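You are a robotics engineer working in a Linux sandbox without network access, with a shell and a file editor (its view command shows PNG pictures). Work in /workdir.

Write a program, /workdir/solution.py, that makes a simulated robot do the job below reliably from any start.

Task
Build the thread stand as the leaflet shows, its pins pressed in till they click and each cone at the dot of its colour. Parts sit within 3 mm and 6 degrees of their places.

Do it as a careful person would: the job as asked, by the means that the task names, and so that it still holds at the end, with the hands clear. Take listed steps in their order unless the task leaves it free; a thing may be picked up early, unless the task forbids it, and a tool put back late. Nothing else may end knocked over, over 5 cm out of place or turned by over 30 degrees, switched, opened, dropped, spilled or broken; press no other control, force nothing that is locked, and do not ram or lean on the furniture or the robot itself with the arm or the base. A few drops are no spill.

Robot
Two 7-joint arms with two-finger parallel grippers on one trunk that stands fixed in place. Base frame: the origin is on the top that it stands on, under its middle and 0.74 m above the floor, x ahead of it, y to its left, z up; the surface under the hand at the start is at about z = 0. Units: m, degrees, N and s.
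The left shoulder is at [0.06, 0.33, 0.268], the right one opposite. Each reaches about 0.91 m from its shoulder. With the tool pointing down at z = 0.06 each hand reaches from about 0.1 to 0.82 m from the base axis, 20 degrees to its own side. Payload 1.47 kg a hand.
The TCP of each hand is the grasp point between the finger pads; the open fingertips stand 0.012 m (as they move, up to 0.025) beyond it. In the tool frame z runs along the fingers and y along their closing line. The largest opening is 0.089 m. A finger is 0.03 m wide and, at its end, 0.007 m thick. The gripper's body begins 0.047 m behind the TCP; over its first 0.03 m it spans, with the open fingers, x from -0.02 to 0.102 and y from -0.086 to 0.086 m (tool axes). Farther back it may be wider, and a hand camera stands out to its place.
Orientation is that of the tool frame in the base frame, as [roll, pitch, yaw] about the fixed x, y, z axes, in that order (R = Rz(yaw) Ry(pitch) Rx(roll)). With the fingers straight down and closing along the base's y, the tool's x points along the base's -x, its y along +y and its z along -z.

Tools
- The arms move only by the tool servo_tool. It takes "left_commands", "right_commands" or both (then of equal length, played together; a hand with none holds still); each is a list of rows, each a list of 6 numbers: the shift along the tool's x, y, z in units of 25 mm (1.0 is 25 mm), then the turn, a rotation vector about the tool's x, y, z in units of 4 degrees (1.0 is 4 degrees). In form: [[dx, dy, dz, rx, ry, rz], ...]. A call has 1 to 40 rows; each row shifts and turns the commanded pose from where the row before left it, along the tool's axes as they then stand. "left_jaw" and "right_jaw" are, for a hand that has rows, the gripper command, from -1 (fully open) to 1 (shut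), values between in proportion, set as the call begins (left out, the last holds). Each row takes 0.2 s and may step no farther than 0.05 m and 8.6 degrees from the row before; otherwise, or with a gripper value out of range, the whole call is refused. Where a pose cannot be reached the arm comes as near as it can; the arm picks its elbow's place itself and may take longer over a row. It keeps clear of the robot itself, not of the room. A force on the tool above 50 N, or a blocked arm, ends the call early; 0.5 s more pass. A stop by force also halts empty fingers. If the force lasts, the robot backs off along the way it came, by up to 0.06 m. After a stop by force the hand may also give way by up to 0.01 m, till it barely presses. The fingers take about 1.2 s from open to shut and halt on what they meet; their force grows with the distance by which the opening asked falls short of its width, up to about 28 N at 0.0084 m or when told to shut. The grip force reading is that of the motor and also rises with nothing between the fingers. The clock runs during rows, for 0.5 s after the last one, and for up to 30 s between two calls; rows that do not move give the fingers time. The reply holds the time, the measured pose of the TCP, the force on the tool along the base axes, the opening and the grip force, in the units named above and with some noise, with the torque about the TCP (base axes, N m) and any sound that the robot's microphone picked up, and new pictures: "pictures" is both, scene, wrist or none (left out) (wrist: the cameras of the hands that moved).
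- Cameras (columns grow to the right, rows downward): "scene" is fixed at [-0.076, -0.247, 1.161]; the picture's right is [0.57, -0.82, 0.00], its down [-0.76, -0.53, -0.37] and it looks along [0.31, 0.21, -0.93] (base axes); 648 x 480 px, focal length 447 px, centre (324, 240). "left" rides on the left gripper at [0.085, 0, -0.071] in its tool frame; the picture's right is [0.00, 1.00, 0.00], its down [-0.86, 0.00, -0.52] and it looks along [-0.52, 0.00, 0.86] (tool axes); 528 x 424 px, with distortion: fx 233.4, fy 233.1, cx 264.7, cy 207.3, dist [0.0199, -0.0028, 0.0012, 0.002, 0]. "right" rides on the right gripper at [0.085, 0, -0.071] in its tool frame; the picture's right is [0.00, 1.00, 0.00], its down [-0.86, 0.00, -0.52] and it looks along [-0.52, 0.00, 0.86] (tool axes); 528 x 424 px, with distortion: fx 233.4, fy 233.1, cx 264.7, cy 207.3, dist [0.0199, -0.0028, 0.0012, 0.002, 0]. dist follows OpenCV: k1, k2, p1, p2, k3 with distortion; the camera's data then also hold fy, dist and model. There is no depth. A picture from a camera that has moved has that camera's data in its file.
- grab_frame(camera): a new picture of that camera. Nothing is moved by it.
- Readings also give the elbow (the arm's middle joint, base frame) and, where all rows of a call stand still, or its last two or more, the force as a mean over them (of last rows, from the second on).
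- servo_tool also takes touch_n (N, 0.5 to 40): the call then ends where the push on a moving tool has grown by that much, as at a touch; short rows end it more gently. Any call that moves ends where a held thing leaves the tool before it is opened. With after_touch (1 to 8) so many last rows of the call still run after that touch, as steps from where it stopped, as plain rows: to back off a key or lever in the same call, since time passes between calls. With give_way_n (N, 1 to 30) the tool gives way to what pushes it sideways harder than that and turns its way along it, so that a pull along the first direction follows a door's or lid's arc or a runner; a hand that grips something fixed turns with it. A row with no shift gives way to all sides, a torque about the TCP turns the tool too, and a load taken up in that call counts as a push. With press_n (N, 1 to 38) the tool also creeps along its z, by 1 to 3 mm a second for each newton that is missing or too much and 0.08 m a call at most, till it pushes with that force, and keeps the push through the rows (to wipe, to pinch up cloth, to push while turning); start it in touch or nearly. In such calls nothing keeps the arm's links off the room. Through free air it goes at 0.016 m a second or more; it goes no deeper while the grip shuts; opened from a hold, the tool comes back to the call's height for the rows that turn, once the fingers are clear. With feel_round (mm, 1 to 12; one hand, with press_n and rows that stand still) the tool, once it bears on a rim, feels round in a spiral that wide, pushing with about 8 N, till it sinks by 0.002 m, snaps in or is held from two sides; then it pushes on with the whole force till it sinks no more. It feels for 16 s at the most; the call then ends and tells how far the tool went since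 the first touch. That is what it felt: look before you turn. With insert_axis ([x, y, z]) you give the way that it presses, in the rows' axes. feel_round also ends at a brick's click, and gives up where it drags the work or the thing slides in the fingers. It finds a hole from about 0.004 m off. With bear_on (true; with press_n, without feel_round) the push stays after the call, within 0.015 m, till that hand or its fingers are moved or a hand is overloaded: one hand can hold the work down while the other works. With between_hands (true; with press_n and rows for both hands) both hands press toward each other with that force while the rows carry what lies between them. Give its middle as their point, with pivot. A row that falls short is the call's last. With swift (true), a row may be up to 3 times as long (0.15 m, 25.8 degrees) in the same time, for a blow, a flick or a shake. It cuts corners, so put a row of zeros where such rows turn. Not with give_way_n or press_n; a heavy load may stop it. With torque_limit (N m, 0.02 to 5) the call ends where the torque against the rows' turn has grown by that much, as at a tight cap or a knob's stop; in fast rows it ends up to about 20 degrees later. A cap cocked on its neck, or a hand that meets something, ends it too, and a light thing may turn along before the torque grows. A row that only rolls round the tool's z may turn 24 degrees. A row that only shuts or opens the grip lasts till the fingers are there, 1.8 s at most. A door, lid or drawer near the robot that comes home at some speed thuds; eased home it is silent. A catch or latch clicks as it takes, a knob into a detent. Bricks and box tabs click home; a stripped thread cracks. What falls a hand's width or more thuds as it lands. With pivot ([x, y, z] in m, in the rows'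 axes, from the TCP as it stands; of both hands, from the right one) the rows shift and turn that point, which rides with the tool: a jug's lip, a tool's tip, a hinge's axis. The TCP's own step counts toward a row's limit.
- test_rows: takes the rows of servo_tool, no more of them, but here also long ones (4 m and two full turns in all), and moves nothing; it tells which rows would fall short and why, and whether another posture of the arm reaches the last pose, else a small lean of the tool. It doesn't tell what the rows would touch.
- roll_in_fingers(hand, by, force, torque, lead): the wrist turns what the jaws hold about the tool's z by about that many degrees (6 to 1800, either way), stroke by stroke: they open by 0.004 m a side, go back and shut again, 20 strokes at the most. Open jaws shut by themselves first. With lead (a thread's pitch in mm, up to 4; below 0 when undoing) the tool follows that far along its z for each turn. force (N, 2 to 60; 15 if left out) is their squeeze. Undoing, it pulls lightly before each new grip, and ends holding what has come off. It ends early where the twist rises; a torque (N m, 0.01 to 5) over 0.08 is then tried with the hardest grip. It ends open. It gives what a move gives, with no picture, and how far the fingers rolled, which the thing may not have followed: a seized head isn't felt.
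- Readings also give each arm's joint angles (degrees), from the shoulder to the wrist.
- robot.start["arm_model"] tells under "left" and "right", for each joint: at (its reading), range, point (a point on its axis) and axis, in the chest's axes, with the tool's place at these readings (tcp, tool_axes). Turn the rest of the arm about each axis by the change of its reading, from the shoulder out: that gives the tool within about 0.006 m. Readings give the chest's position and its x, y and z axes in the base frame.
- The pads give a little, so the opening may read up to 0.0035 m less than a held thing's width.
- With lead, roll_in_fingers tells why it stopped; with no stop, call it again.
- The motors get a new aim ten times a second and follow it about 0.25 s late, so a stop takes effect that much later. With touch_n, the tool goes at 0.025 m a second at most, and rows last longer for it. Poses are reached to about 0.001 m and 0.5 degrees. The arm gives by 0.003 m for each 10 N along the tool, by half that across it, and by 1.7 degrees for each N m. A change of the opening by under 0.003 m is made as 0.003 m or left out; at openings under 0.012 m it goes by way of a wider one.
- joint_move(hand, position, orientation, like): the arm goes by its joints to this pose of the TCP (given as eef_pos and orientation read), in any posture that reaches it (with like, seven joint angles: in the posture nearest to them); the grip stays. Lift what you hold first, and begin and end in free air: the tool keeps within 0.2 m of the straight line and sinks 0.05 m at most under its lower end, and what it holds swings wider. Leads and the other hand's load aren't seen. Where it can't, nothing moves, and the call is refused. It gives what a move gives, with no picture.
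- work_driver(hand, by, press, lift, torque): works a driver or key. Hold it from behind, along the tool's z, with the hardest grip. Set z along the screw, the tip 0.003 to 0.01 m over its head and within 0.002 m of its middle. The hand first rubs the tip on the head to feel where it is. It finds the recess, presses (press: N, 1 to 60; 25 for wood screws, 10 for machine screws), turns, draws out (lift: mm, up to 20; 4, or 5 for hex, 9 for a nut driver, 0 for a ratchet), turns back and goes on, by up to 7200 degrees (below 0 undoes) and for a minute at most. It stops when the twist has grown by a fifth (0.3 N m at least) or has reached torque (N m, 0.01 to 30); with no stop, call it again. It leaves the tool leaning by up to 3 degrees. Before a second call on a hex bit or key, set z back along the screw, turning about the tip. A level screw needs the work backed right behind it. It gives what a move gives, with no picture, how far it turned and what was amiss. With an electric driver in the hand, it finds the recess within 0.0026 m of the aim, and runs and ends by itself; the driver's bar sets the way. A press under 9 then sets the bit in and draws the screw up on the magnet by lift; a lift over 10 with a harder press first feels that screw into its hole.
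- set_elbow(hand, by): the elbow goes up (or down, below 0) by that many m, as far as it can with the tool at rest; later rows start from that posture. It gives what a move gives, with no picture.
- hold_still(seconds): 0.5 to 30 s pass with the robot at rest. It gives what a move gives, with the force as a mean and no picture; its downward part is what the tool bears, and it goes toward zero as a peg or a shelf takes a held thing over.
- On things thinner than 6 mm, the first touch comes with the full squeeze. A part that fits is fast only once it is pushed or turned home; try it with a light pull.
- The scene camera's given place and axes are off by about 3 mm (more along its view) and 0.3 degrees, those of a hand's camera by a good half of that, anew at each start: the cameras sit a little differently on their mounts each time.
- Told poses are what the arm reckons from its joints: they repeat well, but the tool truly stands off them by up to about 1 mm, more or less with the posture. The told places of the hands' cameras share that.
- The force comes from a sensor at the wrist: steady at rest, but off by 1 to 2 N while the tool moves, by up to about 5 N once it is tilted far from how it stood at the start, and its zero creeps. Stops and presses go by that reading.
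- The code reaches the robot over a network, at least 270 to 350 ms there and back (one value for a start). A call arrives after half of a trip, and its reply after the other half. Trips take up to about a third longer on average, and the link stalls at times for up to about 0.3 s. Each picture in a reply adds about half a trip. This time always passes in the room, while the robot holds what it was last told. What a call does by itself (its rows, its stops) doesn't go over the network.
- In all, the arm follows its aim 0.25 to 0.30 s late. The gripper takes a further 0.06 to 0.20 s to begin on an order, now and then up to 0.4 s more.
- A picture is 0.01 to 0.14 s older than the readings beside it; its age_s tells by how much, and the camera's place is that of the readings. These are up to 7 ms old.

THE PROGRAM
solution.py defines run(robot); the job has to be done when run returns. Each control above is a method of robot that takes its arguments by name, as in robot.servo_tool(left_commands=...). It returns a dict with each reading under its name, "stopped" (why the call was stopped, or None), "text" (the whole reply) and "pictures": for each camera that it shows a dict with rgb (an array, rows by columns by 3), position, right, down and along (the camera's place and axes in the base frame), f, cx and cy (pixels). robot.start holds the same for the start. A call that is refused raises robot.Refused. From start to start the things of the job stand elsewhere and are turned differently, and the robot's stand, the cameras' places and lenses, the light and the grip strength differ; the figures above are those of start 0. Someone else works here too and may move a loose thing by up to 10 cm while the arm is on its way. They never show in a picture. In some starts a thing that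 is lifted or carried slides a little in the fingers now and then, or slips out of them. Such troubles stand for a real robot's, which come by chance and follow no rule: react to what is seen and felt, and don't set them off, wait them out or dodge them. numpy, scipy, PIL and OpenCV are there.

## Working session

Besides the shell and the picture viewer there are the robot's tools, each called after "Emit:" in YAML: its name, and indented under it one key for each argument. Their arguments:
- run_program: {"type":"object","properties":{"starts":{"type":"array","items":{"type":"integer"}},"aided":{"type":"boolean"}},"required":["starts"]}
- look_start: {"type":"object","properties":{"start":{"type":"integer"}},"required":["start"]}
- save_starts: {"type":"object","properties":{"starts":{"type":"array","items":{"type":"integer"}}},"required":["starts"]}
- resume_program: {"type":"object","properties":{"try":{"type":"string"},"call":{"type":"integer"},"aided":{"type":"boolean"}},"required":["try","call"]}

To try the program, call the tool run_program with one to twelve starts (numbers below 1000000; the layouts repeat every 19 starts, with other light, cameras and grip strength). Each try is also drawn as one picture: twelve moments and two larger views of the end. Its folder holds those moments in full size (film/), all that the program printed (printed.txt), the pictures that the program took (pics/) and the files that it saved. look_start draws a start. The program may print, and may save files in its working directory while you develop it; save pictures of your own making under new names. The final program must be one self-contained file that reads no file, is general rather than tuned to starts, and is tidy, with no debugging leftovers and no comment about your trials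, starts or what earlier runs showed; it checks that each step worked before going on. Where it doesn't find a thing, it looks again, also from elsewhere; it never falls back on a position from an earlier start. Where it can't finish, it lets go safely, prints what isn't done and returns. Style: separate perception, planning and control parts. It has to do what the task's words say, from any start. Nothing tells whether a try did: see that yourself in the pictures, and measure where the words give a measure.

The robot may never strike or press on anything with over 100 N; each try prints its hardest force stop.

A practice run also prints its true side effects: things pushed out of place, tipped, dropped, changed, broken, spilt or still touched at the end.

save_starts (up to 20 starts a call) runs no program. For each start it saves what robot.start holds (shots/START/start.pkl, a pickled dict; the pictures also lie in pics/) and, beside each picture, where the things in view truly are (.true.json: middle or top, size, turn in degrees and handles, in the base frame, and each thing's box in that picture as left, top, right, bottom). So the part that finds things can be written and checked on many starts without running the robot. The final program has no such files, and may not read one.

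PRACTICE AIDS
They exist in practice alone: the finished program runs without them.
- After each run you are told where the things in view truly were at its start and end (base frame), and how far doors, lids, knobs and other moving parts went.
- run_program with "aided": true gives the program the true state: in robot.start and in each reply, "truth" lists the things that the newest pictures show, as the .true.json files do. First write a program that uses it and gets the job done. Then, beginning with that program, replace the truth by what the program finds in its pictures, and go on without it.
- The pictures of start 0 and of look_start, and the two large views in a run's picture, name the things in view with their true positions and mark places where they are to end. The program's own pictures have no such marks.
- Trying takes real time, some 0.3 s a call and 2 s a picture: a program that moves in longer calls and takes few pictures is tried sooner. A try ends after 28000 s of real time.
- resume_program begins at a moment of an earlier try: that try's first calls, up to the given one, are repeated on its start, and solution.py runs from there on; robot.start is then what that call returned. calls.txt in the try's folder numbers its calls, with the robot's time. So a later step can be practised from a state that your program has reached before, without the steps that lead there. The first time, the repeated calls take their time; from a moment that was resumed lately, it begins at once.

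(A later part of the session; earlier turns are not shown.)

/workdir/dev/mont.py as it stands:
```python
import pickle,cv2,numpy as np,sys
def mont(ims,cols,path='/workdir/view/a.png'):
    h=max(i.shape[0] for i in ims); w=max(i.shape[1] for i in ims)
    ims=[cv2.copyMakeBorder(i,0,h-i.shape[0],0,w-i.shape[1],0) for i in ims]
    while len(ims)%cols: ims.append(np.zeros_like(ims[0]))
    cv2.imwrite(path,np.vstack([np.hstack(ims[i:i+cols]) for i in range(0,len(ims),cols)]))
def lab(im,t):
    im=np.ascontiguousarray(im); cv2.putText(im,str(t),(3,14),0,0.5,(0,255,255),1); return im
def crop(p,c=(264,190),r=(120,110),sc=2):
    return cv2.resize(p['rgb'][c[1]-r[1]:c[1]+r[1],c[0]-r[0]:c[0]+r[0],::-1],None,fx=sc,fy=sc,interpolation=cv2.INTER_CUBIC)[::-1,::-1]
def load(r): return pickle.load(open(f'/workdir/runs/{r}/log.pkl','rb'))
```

```bash
cd /workdir/dev; cat p3c_find.py p4_plan.py
```

```text
# =====================================================================================
# Perception: finding things on the table
# =====================================================================================


class TopView:
    """The edges of several pictures, laid onto level planes over a patch of the table."""

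    def __init__(self, views, low, high, cell):
        self.views, self.cell = views, cell
        self.grid = np.stack(np.meshgrid(np.arange(low[0], high[0], cell), np.arange(low[1], high[1], cell),
                                         indexing="ij"), -1).astype(np.float32)
        self._planes = {}

    def _edges_of(self, view, z):
        shape = self.grid.shape[:2]
        points = np.dstack([self.grid[::4, ::4], np.full(self.grid[::4, ::4].shape[:2], z)])
        sparse = np.dstack([view.project(points), unit(view.pose.p - points)[..., 2]]).astype(np.float32)
        rows, columns = np.indices(shape, np.float32) / 4
        u, v, steepness = cv2.split(cv2.remap(sparse, columns, rows, cv2.INTER_LINEAR, borderMode=cv2.BORDER_REPLICATE))
        seen = (cv2.remap(view.clear, u, v, cv2.INTER_NEAREST) > 0) & (steepness > 0.5)
        blur = 0.4 * self.cell * view.focal[0] / max(view.pose.p[2] - z, 0.05)
        image = cv2.remap(cv2.GaussianBlur(np.log(view.rgb + 20), (0, 0), blur), u, v, cv2.INTER_LINEAR)
        image = cv2.GaussianBlur(image, (0, 0), 0.7)
        gx, gy = cv2.Sobel(image, cv2.CV_32F, 0, 1, scale=1 / 8), cv2.Sobel(image, cv2.CV_32F, 1, 0, scale=1 / 8)
        xx, yy, xy = (cv2.transform(product, np.full((1, 3), 1 / 3)) for product in (gx * gx, gy * gy, gx * gy))
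        energy = xx + yy + np.float32(0.015 ** 2)
        planes = [(xx - yy) / energy, 2 * xy / energy]
        for tone in (BRIGHT, WARM):
            sx, sy = cv2.transform(gx, tone[None]), cv2.transform(gy, tone[None])
            length = np.sqrt(sx * sx + sy * sy + np.float32(0.025 ** 2))
            planes += [sx / length, sy / length]
        return np.stack(planes + [np.ones_like(energy)]) * seen

    def planes(self, z):
        """Doubled edge direction, slope of brightness and slope of warmth at a height, as means over the views."""
        level = round(z / 0.0045)
        if level not in self._planes:
            total = sum(self._edges_of(view, 0.0045 * level) for view in self.views)
            self._planes[level] = total[:-1] / np.maximum(total[-1], 1)
        return self._planes[level]

    def scores(self, outline, most=56):
        """How well the outline, seen from above, fits with its origin over each cell."""
        points, along, outward, visible = outline.seen_from(vec(0, 0, 10))
        chosen = np.flatnonzero(visible & (np.abs(along[:, 2]) < 0.5))
        chosen = chosen[np.linspace(0, len(chosen) - 1, min(most, len(chosen))).round().astype(int)]
        total = np.zeros(self.grid.shape[:2], np.float32)
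        for k in chosen:
            normal = unit(vec(along[k, 1], -along[k, 0]))
            nx, ny = normal if normal @ outward[k, :2] > 0 else -normal
            bright, warm = outline.tone[k] @ BRIGHT, outline.tone[k] @ WARM
            weights = (0, 0, -bright * nx, -bright * ny, -warm * nx, -warm * ny) if outline.tone[k].any() else (
                nx * nx - ny * ny, 2 * nx * ny)
            shift = np.round(points[k, :2] / self.cell).astype(int)
            source, target = (tuple(slice(max(s * d, 0), max(size + min(s * d, 0), 0))
                                    for d, size in zip(shift, total.shape)) for s in (1, -1))
            for plane, weight in zip(self.planes(points[k, 2]), weights):
                if abs(weight) > 0.01 and total[target].size:
                    cv2.scaleAdd(plane[source], weight, total[target], total[target])
        return total / len(chosen)

    def peaks(self, kind, poses, count):
        """The best places of a kind of thing that stands in one of the poses, shifted over the patch."""
        best, which = np.full(self.grid.shape[:2], -1, np.float32), np.zeros(self.grid.shape[:2], int)
        for index, pose in enumerate(poses):
            score = self.scores(kind.outline.moved(pose))
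            which[score > best] = index
            best = np.maximum(best, score)
        tops = np.argwhere((best == ndimage.maximum_filter(best, 7)) & (best > 0.2))
        tops = tops[np.argsort(-best[tuple(tops.T)])[:count]]
        return [poses[which[i, j]].shifted(vec(*self.grid[i, j], 0)) for i, j in tops]


def headings_for(kind, rest):
    """The turns about the vertical under which a thing at rest has to be looked for."""
    if kind.is_round and rest != "lying":
        return [0.0]
    length = max(kind.height / 2, kind.radius)
    span = {BASE: 2 * np.pi, HOLDER: 2 * np.pi, CONE: 2 * np.pi}.get(kind, 2 * np.pi if rest == "on edge" else np.pi)
    turns = np.arange(0, span, 2.5 * kind.cell / length)
    return turns[turns < 0.9] - 0.45 if kind in (PIN_BOARD, CONE_BOARD) else turns


def play_of(kind, rest, shift, rise):
    """Prior spread of a resting thing's pose, in shift and turn."""
    if kind.is_round and rest != "lying":
        return vec(shift, shift, rise, 0, 0, 0)
    turn = shift / max(kind.height / 2, kind.radius)
    tilt = 0 if kind in (BASE, PIN_BOARD, CONE_BOARD) else min(turn, 0.04)
    return vec(shift, shift, rise, tilt, tilt, turn)


def refit(views, thing, shift, rise, screens=(), outline=None, reaches=None):
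    """The thing, fitted to the views from where it is thought to be."""
    if reaches is None:
        depth = min(norm(view.pose.p - thing.middle) for view in views)
        reaches = np.geomspace(np.clip(1.5 * shift * views[0].focal[0] / depth, 2, 10), 1.5, 3)
    fit = fit_outline(views, outline or thing.kind.outline, thing.pose, play_of(thing.kind, thing.rest, shift, rise),
                      Pose(thing.middle), reaches, screens)
    return Thing(thing.kind, fit.pose, thing.rest, fit.support, thing.colour)


def search(views, kind, rest, low, high, levels=(0.0,), count=8, screens=()):
    """Things of a kind that may be in a patch of the table, best first."""
    margin = max(kind.height / 2, kind.radius)
    top = TopView(views, vec(*low) - margin, vec(*high) + margin, kind.cell)
    poses = [Pose((0, 0, level), rot_z(turn)) @ kind.rests[rest]
             for level in levels for turn in headings_for(kind, rest)]
    found = [refit(views, Thing(kind, pose, rest), 2 * kind.cell, 0.004, screens)
             for pose in top.peaks(kind, poses, count)]
    return sorted(found, key=lambda thing: -thing.support)


# =====================================================================================
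# Planning: free space, postures and paths
# =====================================================================================


class Stuck(Exception):
    """A step cannot be carried out as things stand."""


HEAD_POST = np.vstack([beads((0.005, 0, 0.02), (0.005, 0, 0.08), 0.05),
                       beads((-0.08, 0, 0.1), (0.065, 0, 0.1), 0.038),
                       beads((0.005, 0, 0.1), (-0.19, 0, 0.75), 0.03),
                       beads((-0.16, 0, 0.8), (-0.16, 0, 0.8), 0.11)])
SIGHT = 0.04  # gaps wider than this do not matter


def placed_spheres(hand, q, tool):
    """The spheres of each link in the base frame, for postures q[n, 7]."""
    out = []
    for (origin, axes), local in zip(link_frames(hand, q), LINK_SPHERES[hand] + [tool]):
        out.append((origin[:, None] + local[:, :3] @ axes.transpose(0, 2, 1), local[:, 3]))
    return out


def sphere_gap(a, ra, b, rb):
    square = (a ** 2).sum(-1)[..., None] + (b ** 2).sum(-1)[..., None, :] - 2 * a @ np.swapaxes(b, -1, -2)
    return (np.sqrt(np.maximum(square, 0)) - ra[:, None] - rb).min((-1, -2))


class Space:
    """What one arm has to keep clear of."""

    def __init__(self, hand, solids, other_arm):
        self.hand, self.solids = hand, solids
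        self.spheres = np.vstack([HEAD_POST, other_arm])

    def _gap(self, centres, radii):
        points, r = centres.reshape(-1, 3), np.tile(radii, len(centres))
        gap = np.full(len(points), SIGHT)
        low, high = points.min(0) - radii.max() - SIGHT, points.max(0) + radii.max() + SIGHT
        for solid in self.solids:
            extent = np.abs(solid.pose.R) @ solid.half
            if (solid.pose.p + extent > low).all() and (solid.pose.p - extent < high).all():
                gap = np.minimum(gap, solid.distance(points) - r)
        gap = gap.reshape(len(centres), -1).min(1)
        reach = self.spheres[:, 3:]
        near = self.spheres[((self.spheres[:, :3] + reach > low) & (self.spheres[:, :3] - reach < high)).all(1)]
        if len(near):
            gap = np.minimum(gap, sphere_gap(centres, radii, near[:, :3], near[:, 3]) - 0.008)
        return gap

    def tool_gap(self, poses, tool):
        """Gap between the hand alone and the things around it, at each pose."""
        return self._gap(np.stack([pose @ tool[:, :3] for pose in poses]), tool[:, 3])

    def arm_gap(self, q, tool, with_tool=True):
        """Gap between the arm and everything else, itself included, in each posture."""
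        links = placed_spheres(self.hand, np.atleast_2d(q), tool)
        gaps = [self._gap(*link) - 0.004 for link in links[1:6]]
        gaps += [sphere_gap(*links[i], *links[j]) - 0.004 for i, j in LINK_PAIRS]
        if with_tool:
            gaps.append(self._gap(*links[6]))
        return np.min(gaps, 0)


@dataclass
class Stroke:
    """One way to run the tool along straight lines through `poses`."""
    poses: list
    tool: np.ndarray
    cost: float = 0.0
    note: object = None
    posture: np.ndarray = None

    def samples(self, spacing):
        out = [self.poses[0]]
        for a, b in zip(self.poses, self.poses[1:]):
            count = max(1, int(np.ceil(max(norm(b.p - a.p) / spacing, a.turn_to(b) / 15))))
            out += [a.toward(b, (i + 1) / count) for i in range(count)]
        return out


def posture_cost(hand, q):
    """Prefers the plain posture, away from joint limits and from a stretched or folded arm."""
    weakest = np.linalg.svd(jacobian(hand, q), compute_uv=False)[..., -1]
    return (4 * np.maximum(0.25 - limit_margin(q), 0) + 40 * np.maximum(0.05 - weakest, 0)
            + 0.15 * np.abs(q[..., 4]) + 0.15 * np.abs(q[..., 2]))


def best_stroke(space, strokes, start, least=0.001, roomy=0.012, tool_space=None):
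    """The cheapest stroke with a posture in which the whole arm runs it freely, or None."""
    hand, options = space.hand, []
    for stroke in strokes:
        gap = (tool_space or space).tool_gap(stroke.samples(0.012), stroke.tool).min()
        if gap < least:
            continue
        postures = postures_for(hand, stroke.poses[0])
        if len(postures):
            travel = np.linalg.norm((postures - start) * JOINT_COST, axis=1)
            costs = stroke.cost + 2 * max(1 - gap / roomy, 0) + 0.5 * travel + posture_cost(hand, postures)
            options.append((costs.min(), stroke, postures, costs))
    best, best_cost = None, np.inf
    for bound, stroke, postures, costs in sorted(options, key=lambda option: option[0]):
        if bound >= best_cost:
            break
        postures, costs = postures[costs < best_cost], costs[costs < best_cost]
        q, penalty = postures, np.zeros(len(postures))
        for pose in stroke.samples(0.04):
            before = q
            q, missed = follow(hand, q, pose)
            gap = space.arm_gap(q, stroke.tool, with_tool=False)
            penalty = np.maximum(penalty, 3 * np.maximum(1 - gap / 0.025, 0) ** 2 + posture_cost(hand, q))
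            keep = ((missed < 3e-4) & (gap > 0.002) & (limit_margin(q) > np.radians(4))
                    & (np.abs(q - before).max(1) < 0.5))
            q, postures, costs, penalty = q[keep], postures[keep], costs[keep], penalty[keep]
            if not len(q):
                break
        if len(q):
            total = costs + penalty - posture_cost(hand, postures)
            if total.min() < best_cost:
                best, best_cost = stroke, total.min()
                best.posture = postures[np.argmin(total)]
    return best


class PathFinder:
    """Joint-space paths: straight where that is free, else by two random trees."""

    def __init__(self, space, tool, start, goal, margin):
        self.space, self.tool, self.margin = space, tool, margin
        self.ends = np.array([start, goal])
        self.end_gaps = space.arm_gap(self.ends, tool)
        self.random = np.random.default_rng(0)

    def free_share(self, a, b):
        """The share of the way from a to b that is free; near the ends less room is asked for."""
        share = np.linspace(0, 1, int(np.abs((b - a) * JOINT_COST).sum() / 0.04) + 2)
        q = a + share[:, None] * (b - a)
        away = np.linalg.norm((q[:, None] - self.ends) * JOINT_COST, axis=2)
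        needed = np.minimum(self.margin, (self.end_gaps - 0.001 + 0.015 * away).min(1))
        blocked = np.flatnonzero(self.space.arm_gap(q, self.tool) < needed)
        return 1.0 if not len(blocked) else share[max(blocked[0] - 2, 0)]

    def _grow(self, tree, target):
        nearest = int(np.argmin([norm((node - target) * JOINT_COST) for node, _ in tree]))
        origin = tree[nearest][0]
        share = self.free_share(origin, target)
        if share * norm(target - origin) > 0.03 or share == 1:
            tree.append((origin + share * (target - origin), nearest))
        return share == 1

    def _shorten(self, path):
        for _ in range(2):
            short, i = [path[0]], 0
            while i < len(path) - 1:
                i = next(j for j in range(len(path) - 1, i, -1)
                         if j == i + 1 or self.free_share(path[i], path[j]) == 1)
                short.append(path[i])
            path = short[::-1]
        return path

    def _via(self, tries=60):
        """The shortest of some ways over one posture in between."""
        a, b = self.ends
        spread = self.random.uniform(0.1, 0.6, (tries * 3, 1)) * self.random.normal(size=(tries * 3, 7))
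        vias = np.clip(a + self.random.uniform(0, 1, (tries * 3, 1)) * (b - a) + spread,
                       JOINT_LOW + 0.1, JOINT_HIGH - 0.1)
        vias = vias[self.space.arm_gap(vias, self.tool) > self.margin]
        lengths = sum(np.linalg.norm((vias - end) * JOINT_COST, axis=1) for end in self.ends)
        for via in vias[np.argsort(lengths)[:tries]]:
            if self.free_share(a, via) == 1 and self.free_share(b, via) == 1:
                return [a, via, b]
        return None

    def find(self, rounds=300):
        if self.free_share(*self.ends) == 1:
            return list(self.ends)
        path = self._via()
        if path:
            return path
        trees = [[(end, -1)] for end in self.ends]
        for i in range(rounds):
            mine, other = trees[i % 2], trees[1 - i % 2]
            around = mine[self.random.integers(len(mine))][0]
            target = around + self.random.normal(size=7) * self.random.choice([0.25, 0.5, 0.9])
            count = len(mine)
            self._grow(mine, np.clip(target, JOINT_LOW + 0.1, JOINT_HIGH - 0.1))
            if len(mine) > count and self._grow(other, mine[-1][0]):
                halves = []
                for tree in trees:
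                    chain, k = [], len(tree) - 1
                    while k >= 0:
                        chain.append(tree[k][0])
                        k = tree[k][1]
                    halves.append(chain)
                return self._shorten(halves[0][::-1] + halves[1][1:])
        return None


def split_for_joint_move(hand, a, b):
    """Cuts a joint-space line into pieces along which the tool neither swings wide nor sinks."""
    points = link_frames(hand, np.linspace(a, b, 15))[-1][0]
    chord = np.linspace(points[0], points[-1], 15)
    swing = np.linalg.norm(points - chord, axis=1).max()
    if swing < 0.14 and points[:, 2].min() > min(points[0, 2], points[-1, 2]) - 0.035:
        return [b]
    middle = (a + b) / 2
    return split_for_joint_move(hand, a, middle) + split_for_joint_move(hand, middle, b)
```

```bash
cd /workdir/dev; cat xlib2.py xlib3.py vt.py mk.sh lay.py; python3 lay.py | head -70
```

```text
import pickle, time
def rpy(o): return Rotation.from_euler('xyz', o, degrees=True).as_matrix()
class X:
    def __init__(s,robot,things=None):
        s.r=robot; s.last=robot.start; s.log=[]; s.aim={}; s.things={}; s.held={'left':None,'right':None}
        s.note(robot.start)
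        pads=np.array([t['centre'] for t in s.things.get('felt pad',[])])
        s.dx,s.dy=things or (pads[:,0].max()-0.333,pads[:,1].max()-0.32)
    def note(s,r):
        T=r.get('truth') or []
        if isinstance(T,dict): T=T.get('things',T)
        for t in T:
            l=s.things.setdefault(t['name'],[])
            l[:]=[u for u in l if norm(vec(*u['centre'])-t['centre'])>0.02 and t['name'] in('felt pad','spool pin','cone holder')]+[t]
    def q(s,h): return joints_from(h,s.last[h+'_joint angles'])
    def pose(s,h): return Pose(s.last[h+'_eef_pos'],rpy(s.last[h+'_orientation']))
    def tool(s,h,w=None):
        t=hand_spheres(s.last[h+'_opening'] if w is None else w)
        return t if s.held[h] is None else np.vstack([t,s.held[h]])
    def space(s,h,skip=None):
        o='left' if h=='right' else 'right'; dx,dy=s.dx,s.dy
        S=[block((-2,-2,-1),(2,2,0)),block((-2,0.565+dy,0),(2,2,2)),block((0.8+dx,-2,0),(2,2,2)),block((0.55+dx,-0.2+dy,0),(0.8,0.1+dy,0.11)),
           Solid(Pose((0.66+dx,0.31+dy,0.125),rot_y(0.55)),vec(0.02,0.22,0.165)),block((0.48+dx,0.14+dy,0),(0.52+dx,0.39+dy,0.11))]
        for n,l in s.things.items():
            for t in l:
                if skip is not None and norm(vec(*t['centre'])[:2]-skip[:2])<0.01: continue
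                sz=vec(*t['size'])/2
                if 20<t['tilt']<160: sz=vec(0.06,0.06,0.03)
                if 'base' in n: S.append(Solid(Pose((*t['centre'][:2],0.01),rot_z(np.radians(t['yaw']))),vec(sz[0],sz[1],0.01))); sz=vec(0.012,0.012,sz[2])
                S.append(Solid(Pose(t['centre'],rot_z(np.radians(t['yaw']))),sz))
        oa=np.vstack([np.column_stack([c[0],r]) for c,r in placed_spheres(o,s.q(o)[None],s.tool(o))])
        return Space(h,S,oa)
    def travel(s,h,q):
        path=PathFinder(s.space(h),s.tool(h),s.q(h),q,0.02).find()
        if path is None: print('NO PATH'); return False
        for a,b in zip(path,path[1:]):
            for c in split_for_joint_move(h,a,b):
                P=tool_pose(h,c); o=Rotation.from_matrix(P.R).as_euler('xyz',degrees=True)
                try: s.last=s.r.joint_move(hand=h,position=P.p.tolist(),orientation=o.tolist(),like=joints_as_read(h,c).tolist())
                except s.r.Refused as e: print('REFUSED',e,np.degrees(c).round()); return False
                d=np.degrees(np.abs(s.q(h)-c).max())
                if d>12 or s.last['stopped']: print('jm dev',round(d,1),s.last['stopped'],np.degrees(c).round(),np.degrees(s.q(h)).round())
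                s.aim[h]=P
        return True
    def rows(s,a,b,step=0.04,n=None):
        n=n or max(1,int(np.ceil(max(norm(b.p-a.p)/step,a.turn_to(b)/7.5))))
        out=[]
        for i in range(n):
            d=a.toward(b,i/n).inv()@a.toward(b,(i+1)/n); out.append((d.p/0.025).tolist()+(np.degrees(rotvec_of(d.R))/4).tolist())
        return out
    def call(s,h,rows,w=None,**k):
        k[h+'_commands']=rows
        if w is not None: k[h+'_jaw']=float(np.clip(1-2*w/FULL_OPENING,-1,1))
        s.last=s.r.servo_tool(**k); return s.last
    def go(s,h,P,w=None,step=0.03,say='',**k):
        r=s.call(h,s.rows(s.pose(h),P,step),w,**k)
        if say: s.say(h,say,P)
        return r
    def say(s,h,msg,P=None):
        r=s.last; extra=[l.replace('the force on the tool changed by as much as was asked','TOUCH').split('; the commanded')[0] for l in r['text'].split('\n') if not l.startswith(('left','right','time','chest','head','pictures'))]
        print(msg,'t',r['time'],'z',r[h+'_eef_pos'][2],'' if P is None else ((s.pose(h).p-P.p)*1e3).round(1),'F',r[h+'_force'],'w',r[h+'_opening'],r[h+'_grip_force'],extra or '')
    def jaw(s,h,w): return s.call(h,[[0]*6],w)
    def snap(s,h,name=None):
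        r=s.r.grab_frame(camera=h); p=r['pictures'][h]; s.note(r)
        s.log.append(dict(name=name,cam=h,pic=p,last={k:v for k,v in s.last.items() if k not in('pictures','truth')},truth=r.get('truth')))
        return p
    def look(s,h,t,d,headings,lean,name=None,snap=True):
        st=[]
        for hd in headings:
            R=tool_down(hd,lean); st.append(Stroke([Pose(vec(*t)-d*R@CAMERA_LOOKS-R@CAMERA_AT,R)],s.tool(h)))
        b=best_stroke(s.space(h),st,s.q(h),least=0.012,roomy=0.03)
        if b is None: print('no view',name); return
        if s.travel(h,b.posture) and snap: return s.snap(h,name)
    def add(s,name,c,size): s.things.setdefault(name,[]).append(dict(centre=list(c),size=size,tilt=0,yaw=0))
    def save(s): pickle.dump(s.log,open('log.pkl','wb'))
ST=(-0.135,-0.055,0.055,0.135)
BASE=None
for x_ in ST:
    p_=ring(0.011,0.0172,32,DARK,at=(x_,-0.048))+ring(0.00407,0.029,10,DARK,at=(x_,0)); BASE=p_ if BASE is None else BASE+p_
def calib(x,h):
    b=x.things['thread stand base'][0]; B=Pose((*b['centre'][:2],0),rot_z(np.radians(b['yaw'])))@Pose((0,0.006,0)); y=b['yaw']; V=[]
    for hd,lean,d in ((0,25,0.22),(90,0,0.2),(180,25,0.22),(270,0,0.2)):
        p=x.look(h,B@[0,-0.03,0.017],d,[y+hd+k for k in (-20,0,20)],lean,'cal')
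        if p is not None: V.append(View(p,h,x.pose(h),x.tool(h)))
    c=np.zeros(12)
    for reach in (6,4,3,2,1.5):
        for v in V: v.pose=v.told@Pose(c[6:9],rot_of(c[9:]))
        sets=[match_edges(v,BASE,nudged(B,c[:6]),reach) for v in V]
        def misses(c): return np.concatenate([m.misses(nudged(B,c[:6]),m.view.told@Pose(c[6:9],rot_of(c[9:]))) for m in sets])
        c,sp=solve_robustly(misses,np.concatenate([m.weights for m in sets]),c,np.array([.01,.01,.001,0,0,.03,.002,.002,.003]+[.003]*3),0.6*reach)
    print('calib',h,(c*1e3).round(2),np.median(np.abs(misses(c))).round(2))
    return nudged(B,c[:6]),Pose(c[6:9],rot_of(c[9:]))
def goto(x,h,mk,headings,w,skip=None):
    st=[Stroke(mk(hd),x.tool(h,w),note=hd) for hd in headings]
    b=best_stroke(x.space(h,skip),st,x.q(h),least=-0.03 if skip is None else 0.0)
    if b is None: print('NO STROKE'); return None
    x.travel(h,b.posture); return b
def tr(x,name,B):
    for t in x.log[-1]['truth'] or []:
        c=B.inv()@t['centre']
        if name in t['name'] and abs(c[1])<0.08 and abs(c[0])<0.2: print('   truth',t['name'],(c*1e3).round(),t['yaw'],t['tilt'],t['foot_top_z'])
import sys,pickle,time; sys.path.insert(0,'/workdir/dev')
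from mont import *
for f in ('p1_geom','p2_arm','p3a_view','p3b_parts','p3c_find','p4_plan'): exec(open(f'/workdir/dev/{f}.py').read())
np.set_printoptions(suppress=True,linewidth=160,precision=2)
def rpy(o): return Rotation.from_euler('xyz', o, degrees=True).as_matrix()
def mkview(l,mount=None):
    h=l['cam']
    if h=='scene': return View(l['pic'],h)
    return View(l['pic'],h,Pose(l['last'][h+'_eef_pos'],rpy(l['last'][h+'_orientation'])),hand_spheres(l['last'][h+'_opening']),mount)
def show(v,items,c=None,r=(100,90),sc=3,gam=0.75):
    """items: list of (outline,pose,colour)"""
    c=v.project(items[0][1].p if c is None else c); c=np.clip(c,r,np.array([v.width,v.height])-r).astype(int); o=c-r
    im=cv2.resize(v.rgb[o[1]:o[1]+2*r[1],o[0]:o[0]+2*r[0],::-1],None,fx=sc,fy=sc,interpolation=cv2.INTER_CUBIC)
    im=np.ascontiguousarray((255*(np.clip(im,0,255)/255)**gam).astype(np.uint8))
    for ol,pose,col in items:
        P,_,_,vis=ol.seen_from(pose.inv()@v.pose.p); W=pose@P; vis=vis&v.shows(W)
        for uv in v.project(W[vis]): cv2.circle(im,tuple((((uv-o+0.5)*sc-0.5)*8).round().astype(int).tolist()),8,col,-1,cv2.LINE_AA,3)
    return im
def orth(v,z,x0,x1,y0,y1,res,grid=0.05,gam=0.7,frame=None):
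    xs=np.arange(x1,x0,-res); ys=np.arange(y1,y0,-res)
    P=np.stack(list(np.meshgrid(xs,ys,indexing='ij'))+[np.full((len(xs),len(ys)),z)],-1)
    if frame is not None: P=frame@P
    im=np.ascontiguousarray((255*(np.clip(v.colours(v.project(P)),0,255)/255)**gam).astype(np.uint8)[...,::-1])
    for x in np.arange(np.ceil(x0/grid)*grid,x1,grid):
        r=int(round((x1-x)/res)); cv2.putText(im,'%d'%round(x*1e3),(0,r),0,0.4,(255,0,0),1)
        for y in np.arange(np.ceil(y0/grid)*grid,y1,grid):
            c=int(round((y1-y)/res)); cv2.drawMarker(im,(c,r),(255,0,0),0,7); cv2.putText(im,'%d'%round(y*1e3),(c,12),0,0.4,(255,0,0),1)
    return im

def calibrated(s):
    """views by name with mounts from the printed calibration, and merged truth"""
    import re
    L=load(f'010_start{s}'); txt=open(f'/workdir/runs/010_start{s}/printed.txt').read(); M={}
    for h,b in re.findall(r'calib (\w+) \[([^\]]*)\]',txt):
        c=np.array(b.split(),float)/1e3; M[h]=Pose(c[6:9],rot_of(c[9:]))
    T={}
    for l in L:
        for t in l['truth'] or []: T[(t['name'],tuple(t['centre']))]=t
    V={}
    for l in L:
        if l['cam']!='scene': V.setdefault((l['name'],l['cam']),[]).append(mkview(l,M[l['cam']] if l['name'] not in('start','wide') else None))
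    return V,list(T.values())
S12=(19,20,21,22,23,25,27,28,29,31,32,34)
cat dev/p1_geom.py dev/p2_arm.py dev/p3a_view.py dev/p4_plan.py dev/xlib2.py dev/xlib3.py - > solution.py
import json,pickle,sys
for s in range(19):
    T={}
    for c in('scene','left','right'):
        for x in json.load(open(f'shots/{s}/pics/000_{c}.true.json'))['things']:
            T[(x['name'],tuple(x['centre']))]=x
    print('---',s)
    by={}
    for (n,c),x in sorted(T.items()):
        by.setdefault(n,[]).append(f"{c[0]:.3f},{c[1]:.3f},{c[2]:.3f}"+(f" y{x['yaw']:.0f}" if n in('thread guide','thread stand base','guide mast') or x['tilt']>3 else '')+(f" T{x['tilt']}" if x['tilt'] else ''))
    print('  '+' | '.join(n.replace(' overlocking cone','').replace('thread ','')+': '+'; '.join(v) for n,v in by.items()))Traceback (most recent call last):
  File "/workdir/dev/lay.py", line 5, in <module>
    for x in json.load(open(f'shots/{s}/pics/000_{c}.true.json'))['things']:
                       ~~~~^^^^^^^^^^^^^^^^^^^^^^^^^^^^^^^^^^^^^
FileNotFoundError: [Errno 2] No such file or directory: 'shots/0/pics/000_scene.true.json'
```

View /workdir/start0/pics/000_scene.png

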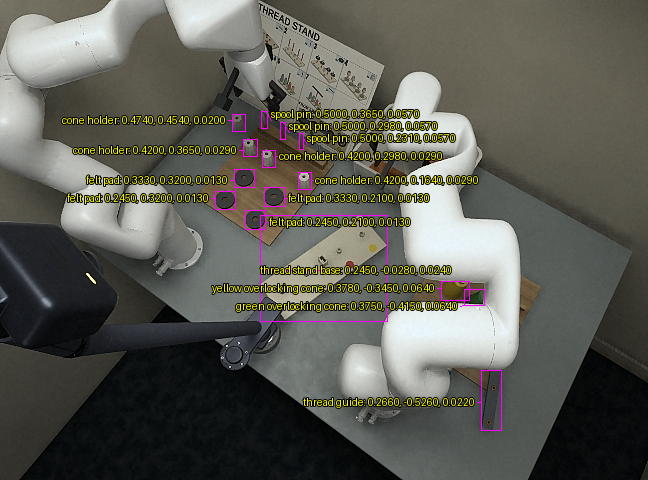

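```bash
cd /workdir; python3 dev/lay.py | cut -c1-700; cat dev/mont.py; ls runs view
```

```text
--- 0
  cone holder: 0.420,0.164,0.029; 0.420,0.298,0.029; 0.420,0.365,0.029; 0.474,0.454,0.020 | felt pad: 0.245,0.210,0.013; 0.245,0.320,0.013; 0.333,0.210,0.013; 0.333,0.320,0.013 | green: 0.375,-0.415,0.064 | guide mast: 0.490,-0.385,0.109 y-90 | spool pin: 0.500,0.231,0.057; 0.500,0.298,0.057; 0.500,0.365,0.057 | guide: 0.266,-0.526,0.022 y18 T1 | stand base: 0.245,-0.028,0.024 y-18 | yellow: 0.378,-0.345,0.064
--- 1
  blue: 0.200,-0.485,0.064 | cone holder: 0.420,0.114,0.029; 0.420,0.248,0.029; 0.420,0.315,0.029; 0.471,0.413,0.020 | felt pad: 0.245,0.160,0.013; 0.245,0.270,0.013; 0.333,0.160,0.013; 0.333,0.270,0.013 | green: 0.345,-0.503,0.064 | guide mast: 0.481,-0.434,0.109 y-88 | red: 0.230,-0.368,0.064 | spool pin: 0.500,0.315,0.057 | guide: 0.338,-0.588,0.022 y174 T1 | stand base: 0.302,-0.102,0.024 y-17 | yellow: 0.387,-0.391,0.064
--- 2
  blue: 0.205,-0.422,0.064 | cone holder: 0.420,0.164,0.029; 0.420,0.231,0.029; 0.420,0.365,0.029; 0.494,0.461,0.020 | felt pad: 0.245,0.210,0.013; 0.245,0.320,0.013; 0.333,0.210,0.013; 0.333,0.320,0.013 | green: 0.329,-0.419,0.064 | guide mast: 0.482,-0.379,0.109 y-89 | red: 0.256,-0.314,0.064 | spool pin: 0.500,0.365,0.057 | guide: 0.301,-0.590,0.013 y9 T180 | stand base: 0.282,-0.069,0.024 y139 | yellow: 0.389,-0.328,0.064
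--- 3
  blue: 0.108,-0.449,0.055 | cone holder: 0.370,0.114,0.029; 0.370,0.181,0.029; 0.370,0.248,0.029; 0.377,0.407,0.020 | felt pad: 0.195,0.160,0.013; 0.195,0.270,0.013; 0.283,0.160,0.013; 0.283,0.270,0.013 | green: 0.295,-0.474,0.064 | guide mast: 0.440,-0.435,0.109 y-90 | red: 0.215,-0.365,0.064 | spool pin: 0.450,0.315,0.057 | guide: 0.315,-0.556,0.023 y0 | stand base: 0.276,-0.054,0.024 y-19 | yellow: 0.310,-0.374,0.064
--- 4
  blue: 0.116,-0.177,0.055 | cone holder: 0.420,0.364,0.029; 0.420,0.431,0.029; 0.420,0.498,0.029; 0.491,0.648,0.020 | felt pad: 0.245,0.410,0.013; 0.245,0.520,0.013; 0.333,0.410,0.013; 0.333,0.520,0.013 | green: 0.375,-0.215,0.064 | guide mast: 0.490,-0.185,0.109 y-90 | red: 0.234,-0.110,0.064 | spool pin: 0.500,0.565,0.057 | guide: 0.365,-0.306,0.023 y0 | stand base: 0.283,0.100,0.024 y-27 | yellow: 0.300,-0.193,0.064
--- 5
  blue: 0.266,-0.428,0.064 | cone holder: 0.420,0.164,0.029; 0.420,0.231,0.029; 0.420,0.365,0.029; 0.451,0.505,0.020 | felt pad: 0.245,0.210,0.013; 0.245,0.320,0.013; 0.333,0.210,0.013; 0.333,0.320,0.013 | green: 0.356,-0.443,0.064 | guide mast: 0.490,-0.385,0.109 y-90 | red: 0.228,-0.186,0.022 y0 T95 | spool pin: 0.500,0.365,0.057 | guide: 0.365,-0.506,0.023 y0 | stand base: 0.273,-0.044,0.024 y15 | yellow: 0.386,-0.301,0.064
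--- 6
  cone holder: 0.420,0.114,0.029; 0.420,0.248,0.029; 0.420,0.315,0.029; 0.428,0.399,0.020 | felt pad: 0.245,0.160,0.013; 0.245,0.270,0.013; 0.333,0.160,0.013; 0.333,0.270,0.013 | green: 0.308,-0.470,0.064 | guide mast: 0.490,-0.435,0.109 y-90 | red: 0.265,-0.365,0.064 | spool pin: 0.500,0.248,0.057; 0.500,0.315,0.057 | guide: 0.365,-0.556,0.023 y0 | stand base: 0.278,-0.123,0.024 y79 | yellow: 0.396,-0.414,0.064
--- 7
  blue: 0.226,-0.355,0.064 | cone holder: 0.420,0.214,0.029; 0.420,0.281,0.029; 0.420,0.348,0.029; 0.497,0.489,0.020 | felt pad: 0.245,0.260,0.013; 0.245,0.370,0.013; 0.333,0.260,0.013; 0.333,0.370,0.013 | green: 0.375,-0.365,0.064 | guide mast: 0.490,-0.335,0.109 y-90 | red: 0.265,-0.265,0.064 | spool pin: 0.500,0.415,0.057 | guide: 0.365,-0.456,0.023 y0 | stand base: 0.246,0.030,0.024 y-157 | yellow: 0.354,-0.267,0.064
--- 8
  blue: 0.086,-0.166,0.055 | cone holder: 0.420,0.364,0.029; 0.420,0.431,0.029; 0.420,0.498,0.029; 0.438,0.634,0.020 | felt pad: 0.245,0.410,0.013; 0.245,0.520,0.013; 0.333,0.410,0.013; 0.333,0.520,0.013 | green: 0.293,-0.244,0.064 | guide mast: 0.490,-0.185,0.109 y-90 | red: 0.265,-0.115,0.064 | spool pin: 0.500,0.565,0.057 | guide: 0.365,-0.306,0.023 y0 | stand base: 0.294,0.090,0.024 y160 | yellow: 0.374,-0.168,0.064
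--- 9
  cone holder: 0.420,0.364,0.029; 0.420,0.431,0.029; 0.420,0.498,0.029; 0.455,0.663,0.020 | felt pad: 0.245,0.410,0.013; 0.245,0.520,0.013; 0.333,0.410,0.013; 0.333,0.520,0.013 | green: 0.348,-0.218,0.064 | guide mast: 0.490,-0.185,0.109 y-90 | spool pin: 0.500,0.431,0.057; 0.500,0.498,0.057; 0.500,0.565,0.057 | guide: 0.318,-0.334,0.022 y156 T1 | stand base: 0.304,0.100,0.024 y150 | yellow: 0.375,-0.115,0.064
--- 10
  blue: 0.201,-0.393,0.064 | cone holder: 0.367,0.497,0.020; 0.370,0.214,0.029; 0.370,0.348,0.029; 0.442,0.540,0.020 | felt pad: 0.195,0.370,0.013; 0.283,0.260,0.013; 0.283,0.370,0.013 | green: 0.288,-0.382,0.064 | guide mast: 0.436,-0.339,0.109 y-91 | spool pin: 0.450,0.281,0.057; 0.450,0.348,0.057; 0.450,0.415,0.057 | guide: 0.309,-0.458,0.023 y-1 | stand base: 0.254,-0.017,0.024 y-150 | yellow: 0.331,-0.280,0.064
--- 11
  blue: 0.245,-0.482,0.064 | cone holder: 0.420,0.114,0.029; 0.420,0.181,0.029; 0.420,0.248,0.029; 0.449,0.408,0.020 | felt pad: 0.245,0.160,0.013; 0.245,0.270,0.013; 0.333,0.160,0.013; 0.333,0.270,0.013 | green: 0.339,-0.487,0.064 | guide mast: 0.490,-0.435,0.109 y-90 | red: 0.265,-0.365,0.064 | spool pin: 0.500,0.315,0.057 | guide: 0.275,-0.576,0.022 y-171 T2 | stand base: 0.250,-0.121,0.024 y-98 | yellow: 0.412,-0.355,0.064
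--- 12
  blue: 0.170,-0.332,0.064 | cone holder: 0.370,0.214,0.029; 0.370,0.281,0.029; 0.370,0.348,0.029; 0.392,0.494,0.020 | felt pad: 0.195,0.370,0.013; 0.283,0.260,0.013; 0.283,0.370,0.013 | green: 0.288,-0.365,0.064 | guide mast: 0.441,-0.326,0.109 y-89 | spool pin: 0.450,0.281,0.057; 0.450,0.348,0.057; 0.450,0.415,0.057 | guide: 0.318,-0.450,0.023 y1 | stand base: 0.274,-0.051,0.024 y-164 | yellow: 0.356,-0.259,0.064
--- 13
  blue: 0.099,-0.497,0.055 | cone holder: 0.420,0.064,0.029; 0.420,0.131,0.029; 0.420,0.198,0.029; 0.421,0.351,0.020 | felt pad: 0.245,0.110,0.013; 0.245,0.220,0.013; 0.333,0.110,0.013; 0.333,0.220,0.013 | green: 0.325,-0.520,0.064 | guide mast: 0.490,-0.485,0.109 y-90 | red: 0.227,-0.401,0.064 | spool pin: 0.500,0.265,0.057 | guide: 0.365,-0.606,0.023 y0 | stand base: 0.310,-0.170,0.024 y-90 | yellow: 0.349,-0.416,0.064
--- 14
  blue: 0.237,-0.389,0.064 | cone holder: 0.420,0.214,0.029; 0.420,0.281,0.029; 0.420,0.348,0.029; 0.484,0.499,0.020 | felt pad: 0.245,0.260,0.013; 0.245,0.370,0.013; 0.333,0.260,0.013; 0.333,0.370,0.013 | green: 0.335,-0.375,0.064 | guide mast: 0.481,-0.315,0.109 y-87 | red: 0.252,-0.259,0.064 | spool pin: 0.500,0.415,0.057 | guide: 0.266,-0.468,0.022 y12 T1 | stand base: 0.252,-0.008,0.024 y133 | yellow: 0.346,-0.277,0.064
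--- 15
  cone holder: 0.420,0.364,0.029; 0.420,0.431,0.029; 0.420,0.498,0.029; 0.461,0.662,0.020 | felt pad: 0.245,0.410,0.013; 0.245,0.520,0.013; 0.333,0.410,0.013; 0.333,0.520,0.013 | green: 0.375,-0.215,0.064 | guide mast: 0.490,-0.185,0.109 y-90 | red: 0.180,-0.002,0.022 y84 T95 | spool pin: 0.500,0.498,0.057; 0.500,0.565,0.057 | guide: 0.365,-0.306,0.023 y0 | stand base: 0.293,0.103,0.024 y171 | yellow: 0.395,-0.095,0.064
--- 16
  blue: 0.231,-0.529,0.064 | cone holder: 0.420,0.064,0.029; 0.420,0.131,0.029; 0.420,0.198,0.029; 0.470,0.386,0.020 | felt pad: 0.245,0.110,0.013; 0.245,0.220,0.013; 0.333,0.110,0.013; 0.333,0.220,0.013 | green: 0.347,-0.536,0.064 | guide mast: 0.490,-0.485,0.109 y-90 | red: 0.230,-0.419,0.064 | spool pin: 0.500,0.265,0.057 | guide: 0.365,-0.606,0.023 y0 | stand base: 0.260,-0.172,0.024 y85 | yellow: 0.339,-0.403,0.064
--- 17
  blue: 0.258,-0.547,0.064 | cone holder: 0.420,0.062,0.029; 0.420,0.129,0.029; 0.420,0.196,0.029; 0.435,0.395,0.020 | felt pad: 0.245,0.107,0.013; 0.245,0.217,0.013; 0.333,0.108,0.013; 0.333,0.218,0.013 | green: 0.371,-0.514,0.064 | guide mast: 0.484,-0.480,0.109 y-88 | red: 0.257,-0.419,0.064 | spool pin: 0.499,0.264,0.057 | guide: 0.365,-0.606,0.023 y2 | stand base: 0.318,-0.128,0.024 y16 | yellow: 0.406,-0.415,0.064
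--- 18
  blue: 0.215,-0.453,0.064 | cone holder: 0.370,0.114,0.029; 0.370,0.248,0.029; 0.370,0.315,0.029; 0.397,0.416,0.020 | felt pad: 0.195,0.160,0.013; 0.195,0.270,0.013; 0.283,0.160,0.013; 0.283,0.270,0.013 | green: 0.321,-0.488,0.064 | guide mast: 0.440,-0.435,0.109 y-90 | red: 0.215,-0.365,0.064 | spool pin: 0.450,0.315,0.057 | guide: 0.315,-0.556,0.023 y0 | stand base: 0.260,-0.120,0.024 y-90 | yellow: 0.286,-0.334,0.064
import pickle,cv2,numpy as np,sys
def mont(ims,cols,path='/workdir/view/a.png'):
    h=max(i.shape[0] for i in ims); w=max(i.shape[1] for i in ims)
    ims=[cv2.copyMakeBorder(i,0,h-i.shape[0],0,w-i.shape[1],0) for i in ims]
    while len(ims)%cols: ims.append(np.zeros_like(ims[0]))
    cv2.imwrite(path,np.vstack([np.hstack(ims[i:i+cols]) for i in range(0,len(ims),cols)]))
def lab(im,t):
    im=np.ascontiguousarray(im); cv2.putText(im,str(t),(3,14),0,0.5,(0,255,255),1); return im
def crop(p,c=(264,190),r=(120,110),sc=2):
    return cv2.resize(p['rgb'][c[1]-r[1]:c[1]+r[1],c[0]-r[0]:c[0]+r[0],::-1],None,fx=sc,fy=sc,interpolation=cv2.INTER_CUBIC)[::-1,::-1]
def load(r): return pickle.load(open(f'/workdir/runs/{r}/log.pkl','rb'))
runs:
002_start1
003_start0
004_start0
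005_start2
005_start5
006_start5
007_start5
008_start5
008_start7
009_start5
009_start7
010_start19
010_start20
010_start21
010_start22
010_start23
010_start25
010_start27
010_start28
010_start29
010_start31
010_start32
010_start34

view:
a.png
b.png
lay.txt
lf0.png
lf1.png
lf2.png
lf3.png
lf4.png
lf5.png
lf6.png
lf7.png
lf8.png
lf9.png
sc0.png
sc1.png
sc2.png
sc3.png
sc4.png
```

```bash
cd /workdir; cat > /tmp/a.py <<'E'
exec(open('/workdir/dev/vt.py').read())
L=load('010_start19')
print([(l['name'],l['cam']) for l in L])
ims=[lab(l['pic']['rgb'][...,::-1].copy(),l['name']+l['cam']) for l in L if l['name'] in('wide','scan') and l['cam']!='scene']
mont(ims,3)
E
python3 /tmp/a.py
```

```text
[('start', 'scene'), ('start', 'right'), ('start', 'left'), ('wide', 'left'), ('wide', 'right'), ('scan', 'right'), ('scan', 'right'), ('scan', 'right'), ('cal', 'right'), ('cal', 'right'), ('cal', 'right'), ('cal', 'right'), ('park', 'right'), ('cal', 'left'), ('cal', 'left'), ('cal', 'left'), ('cal', 'left'), ('scan', 'left'), ('scan', 'left'), ('scan', 'left')]
```

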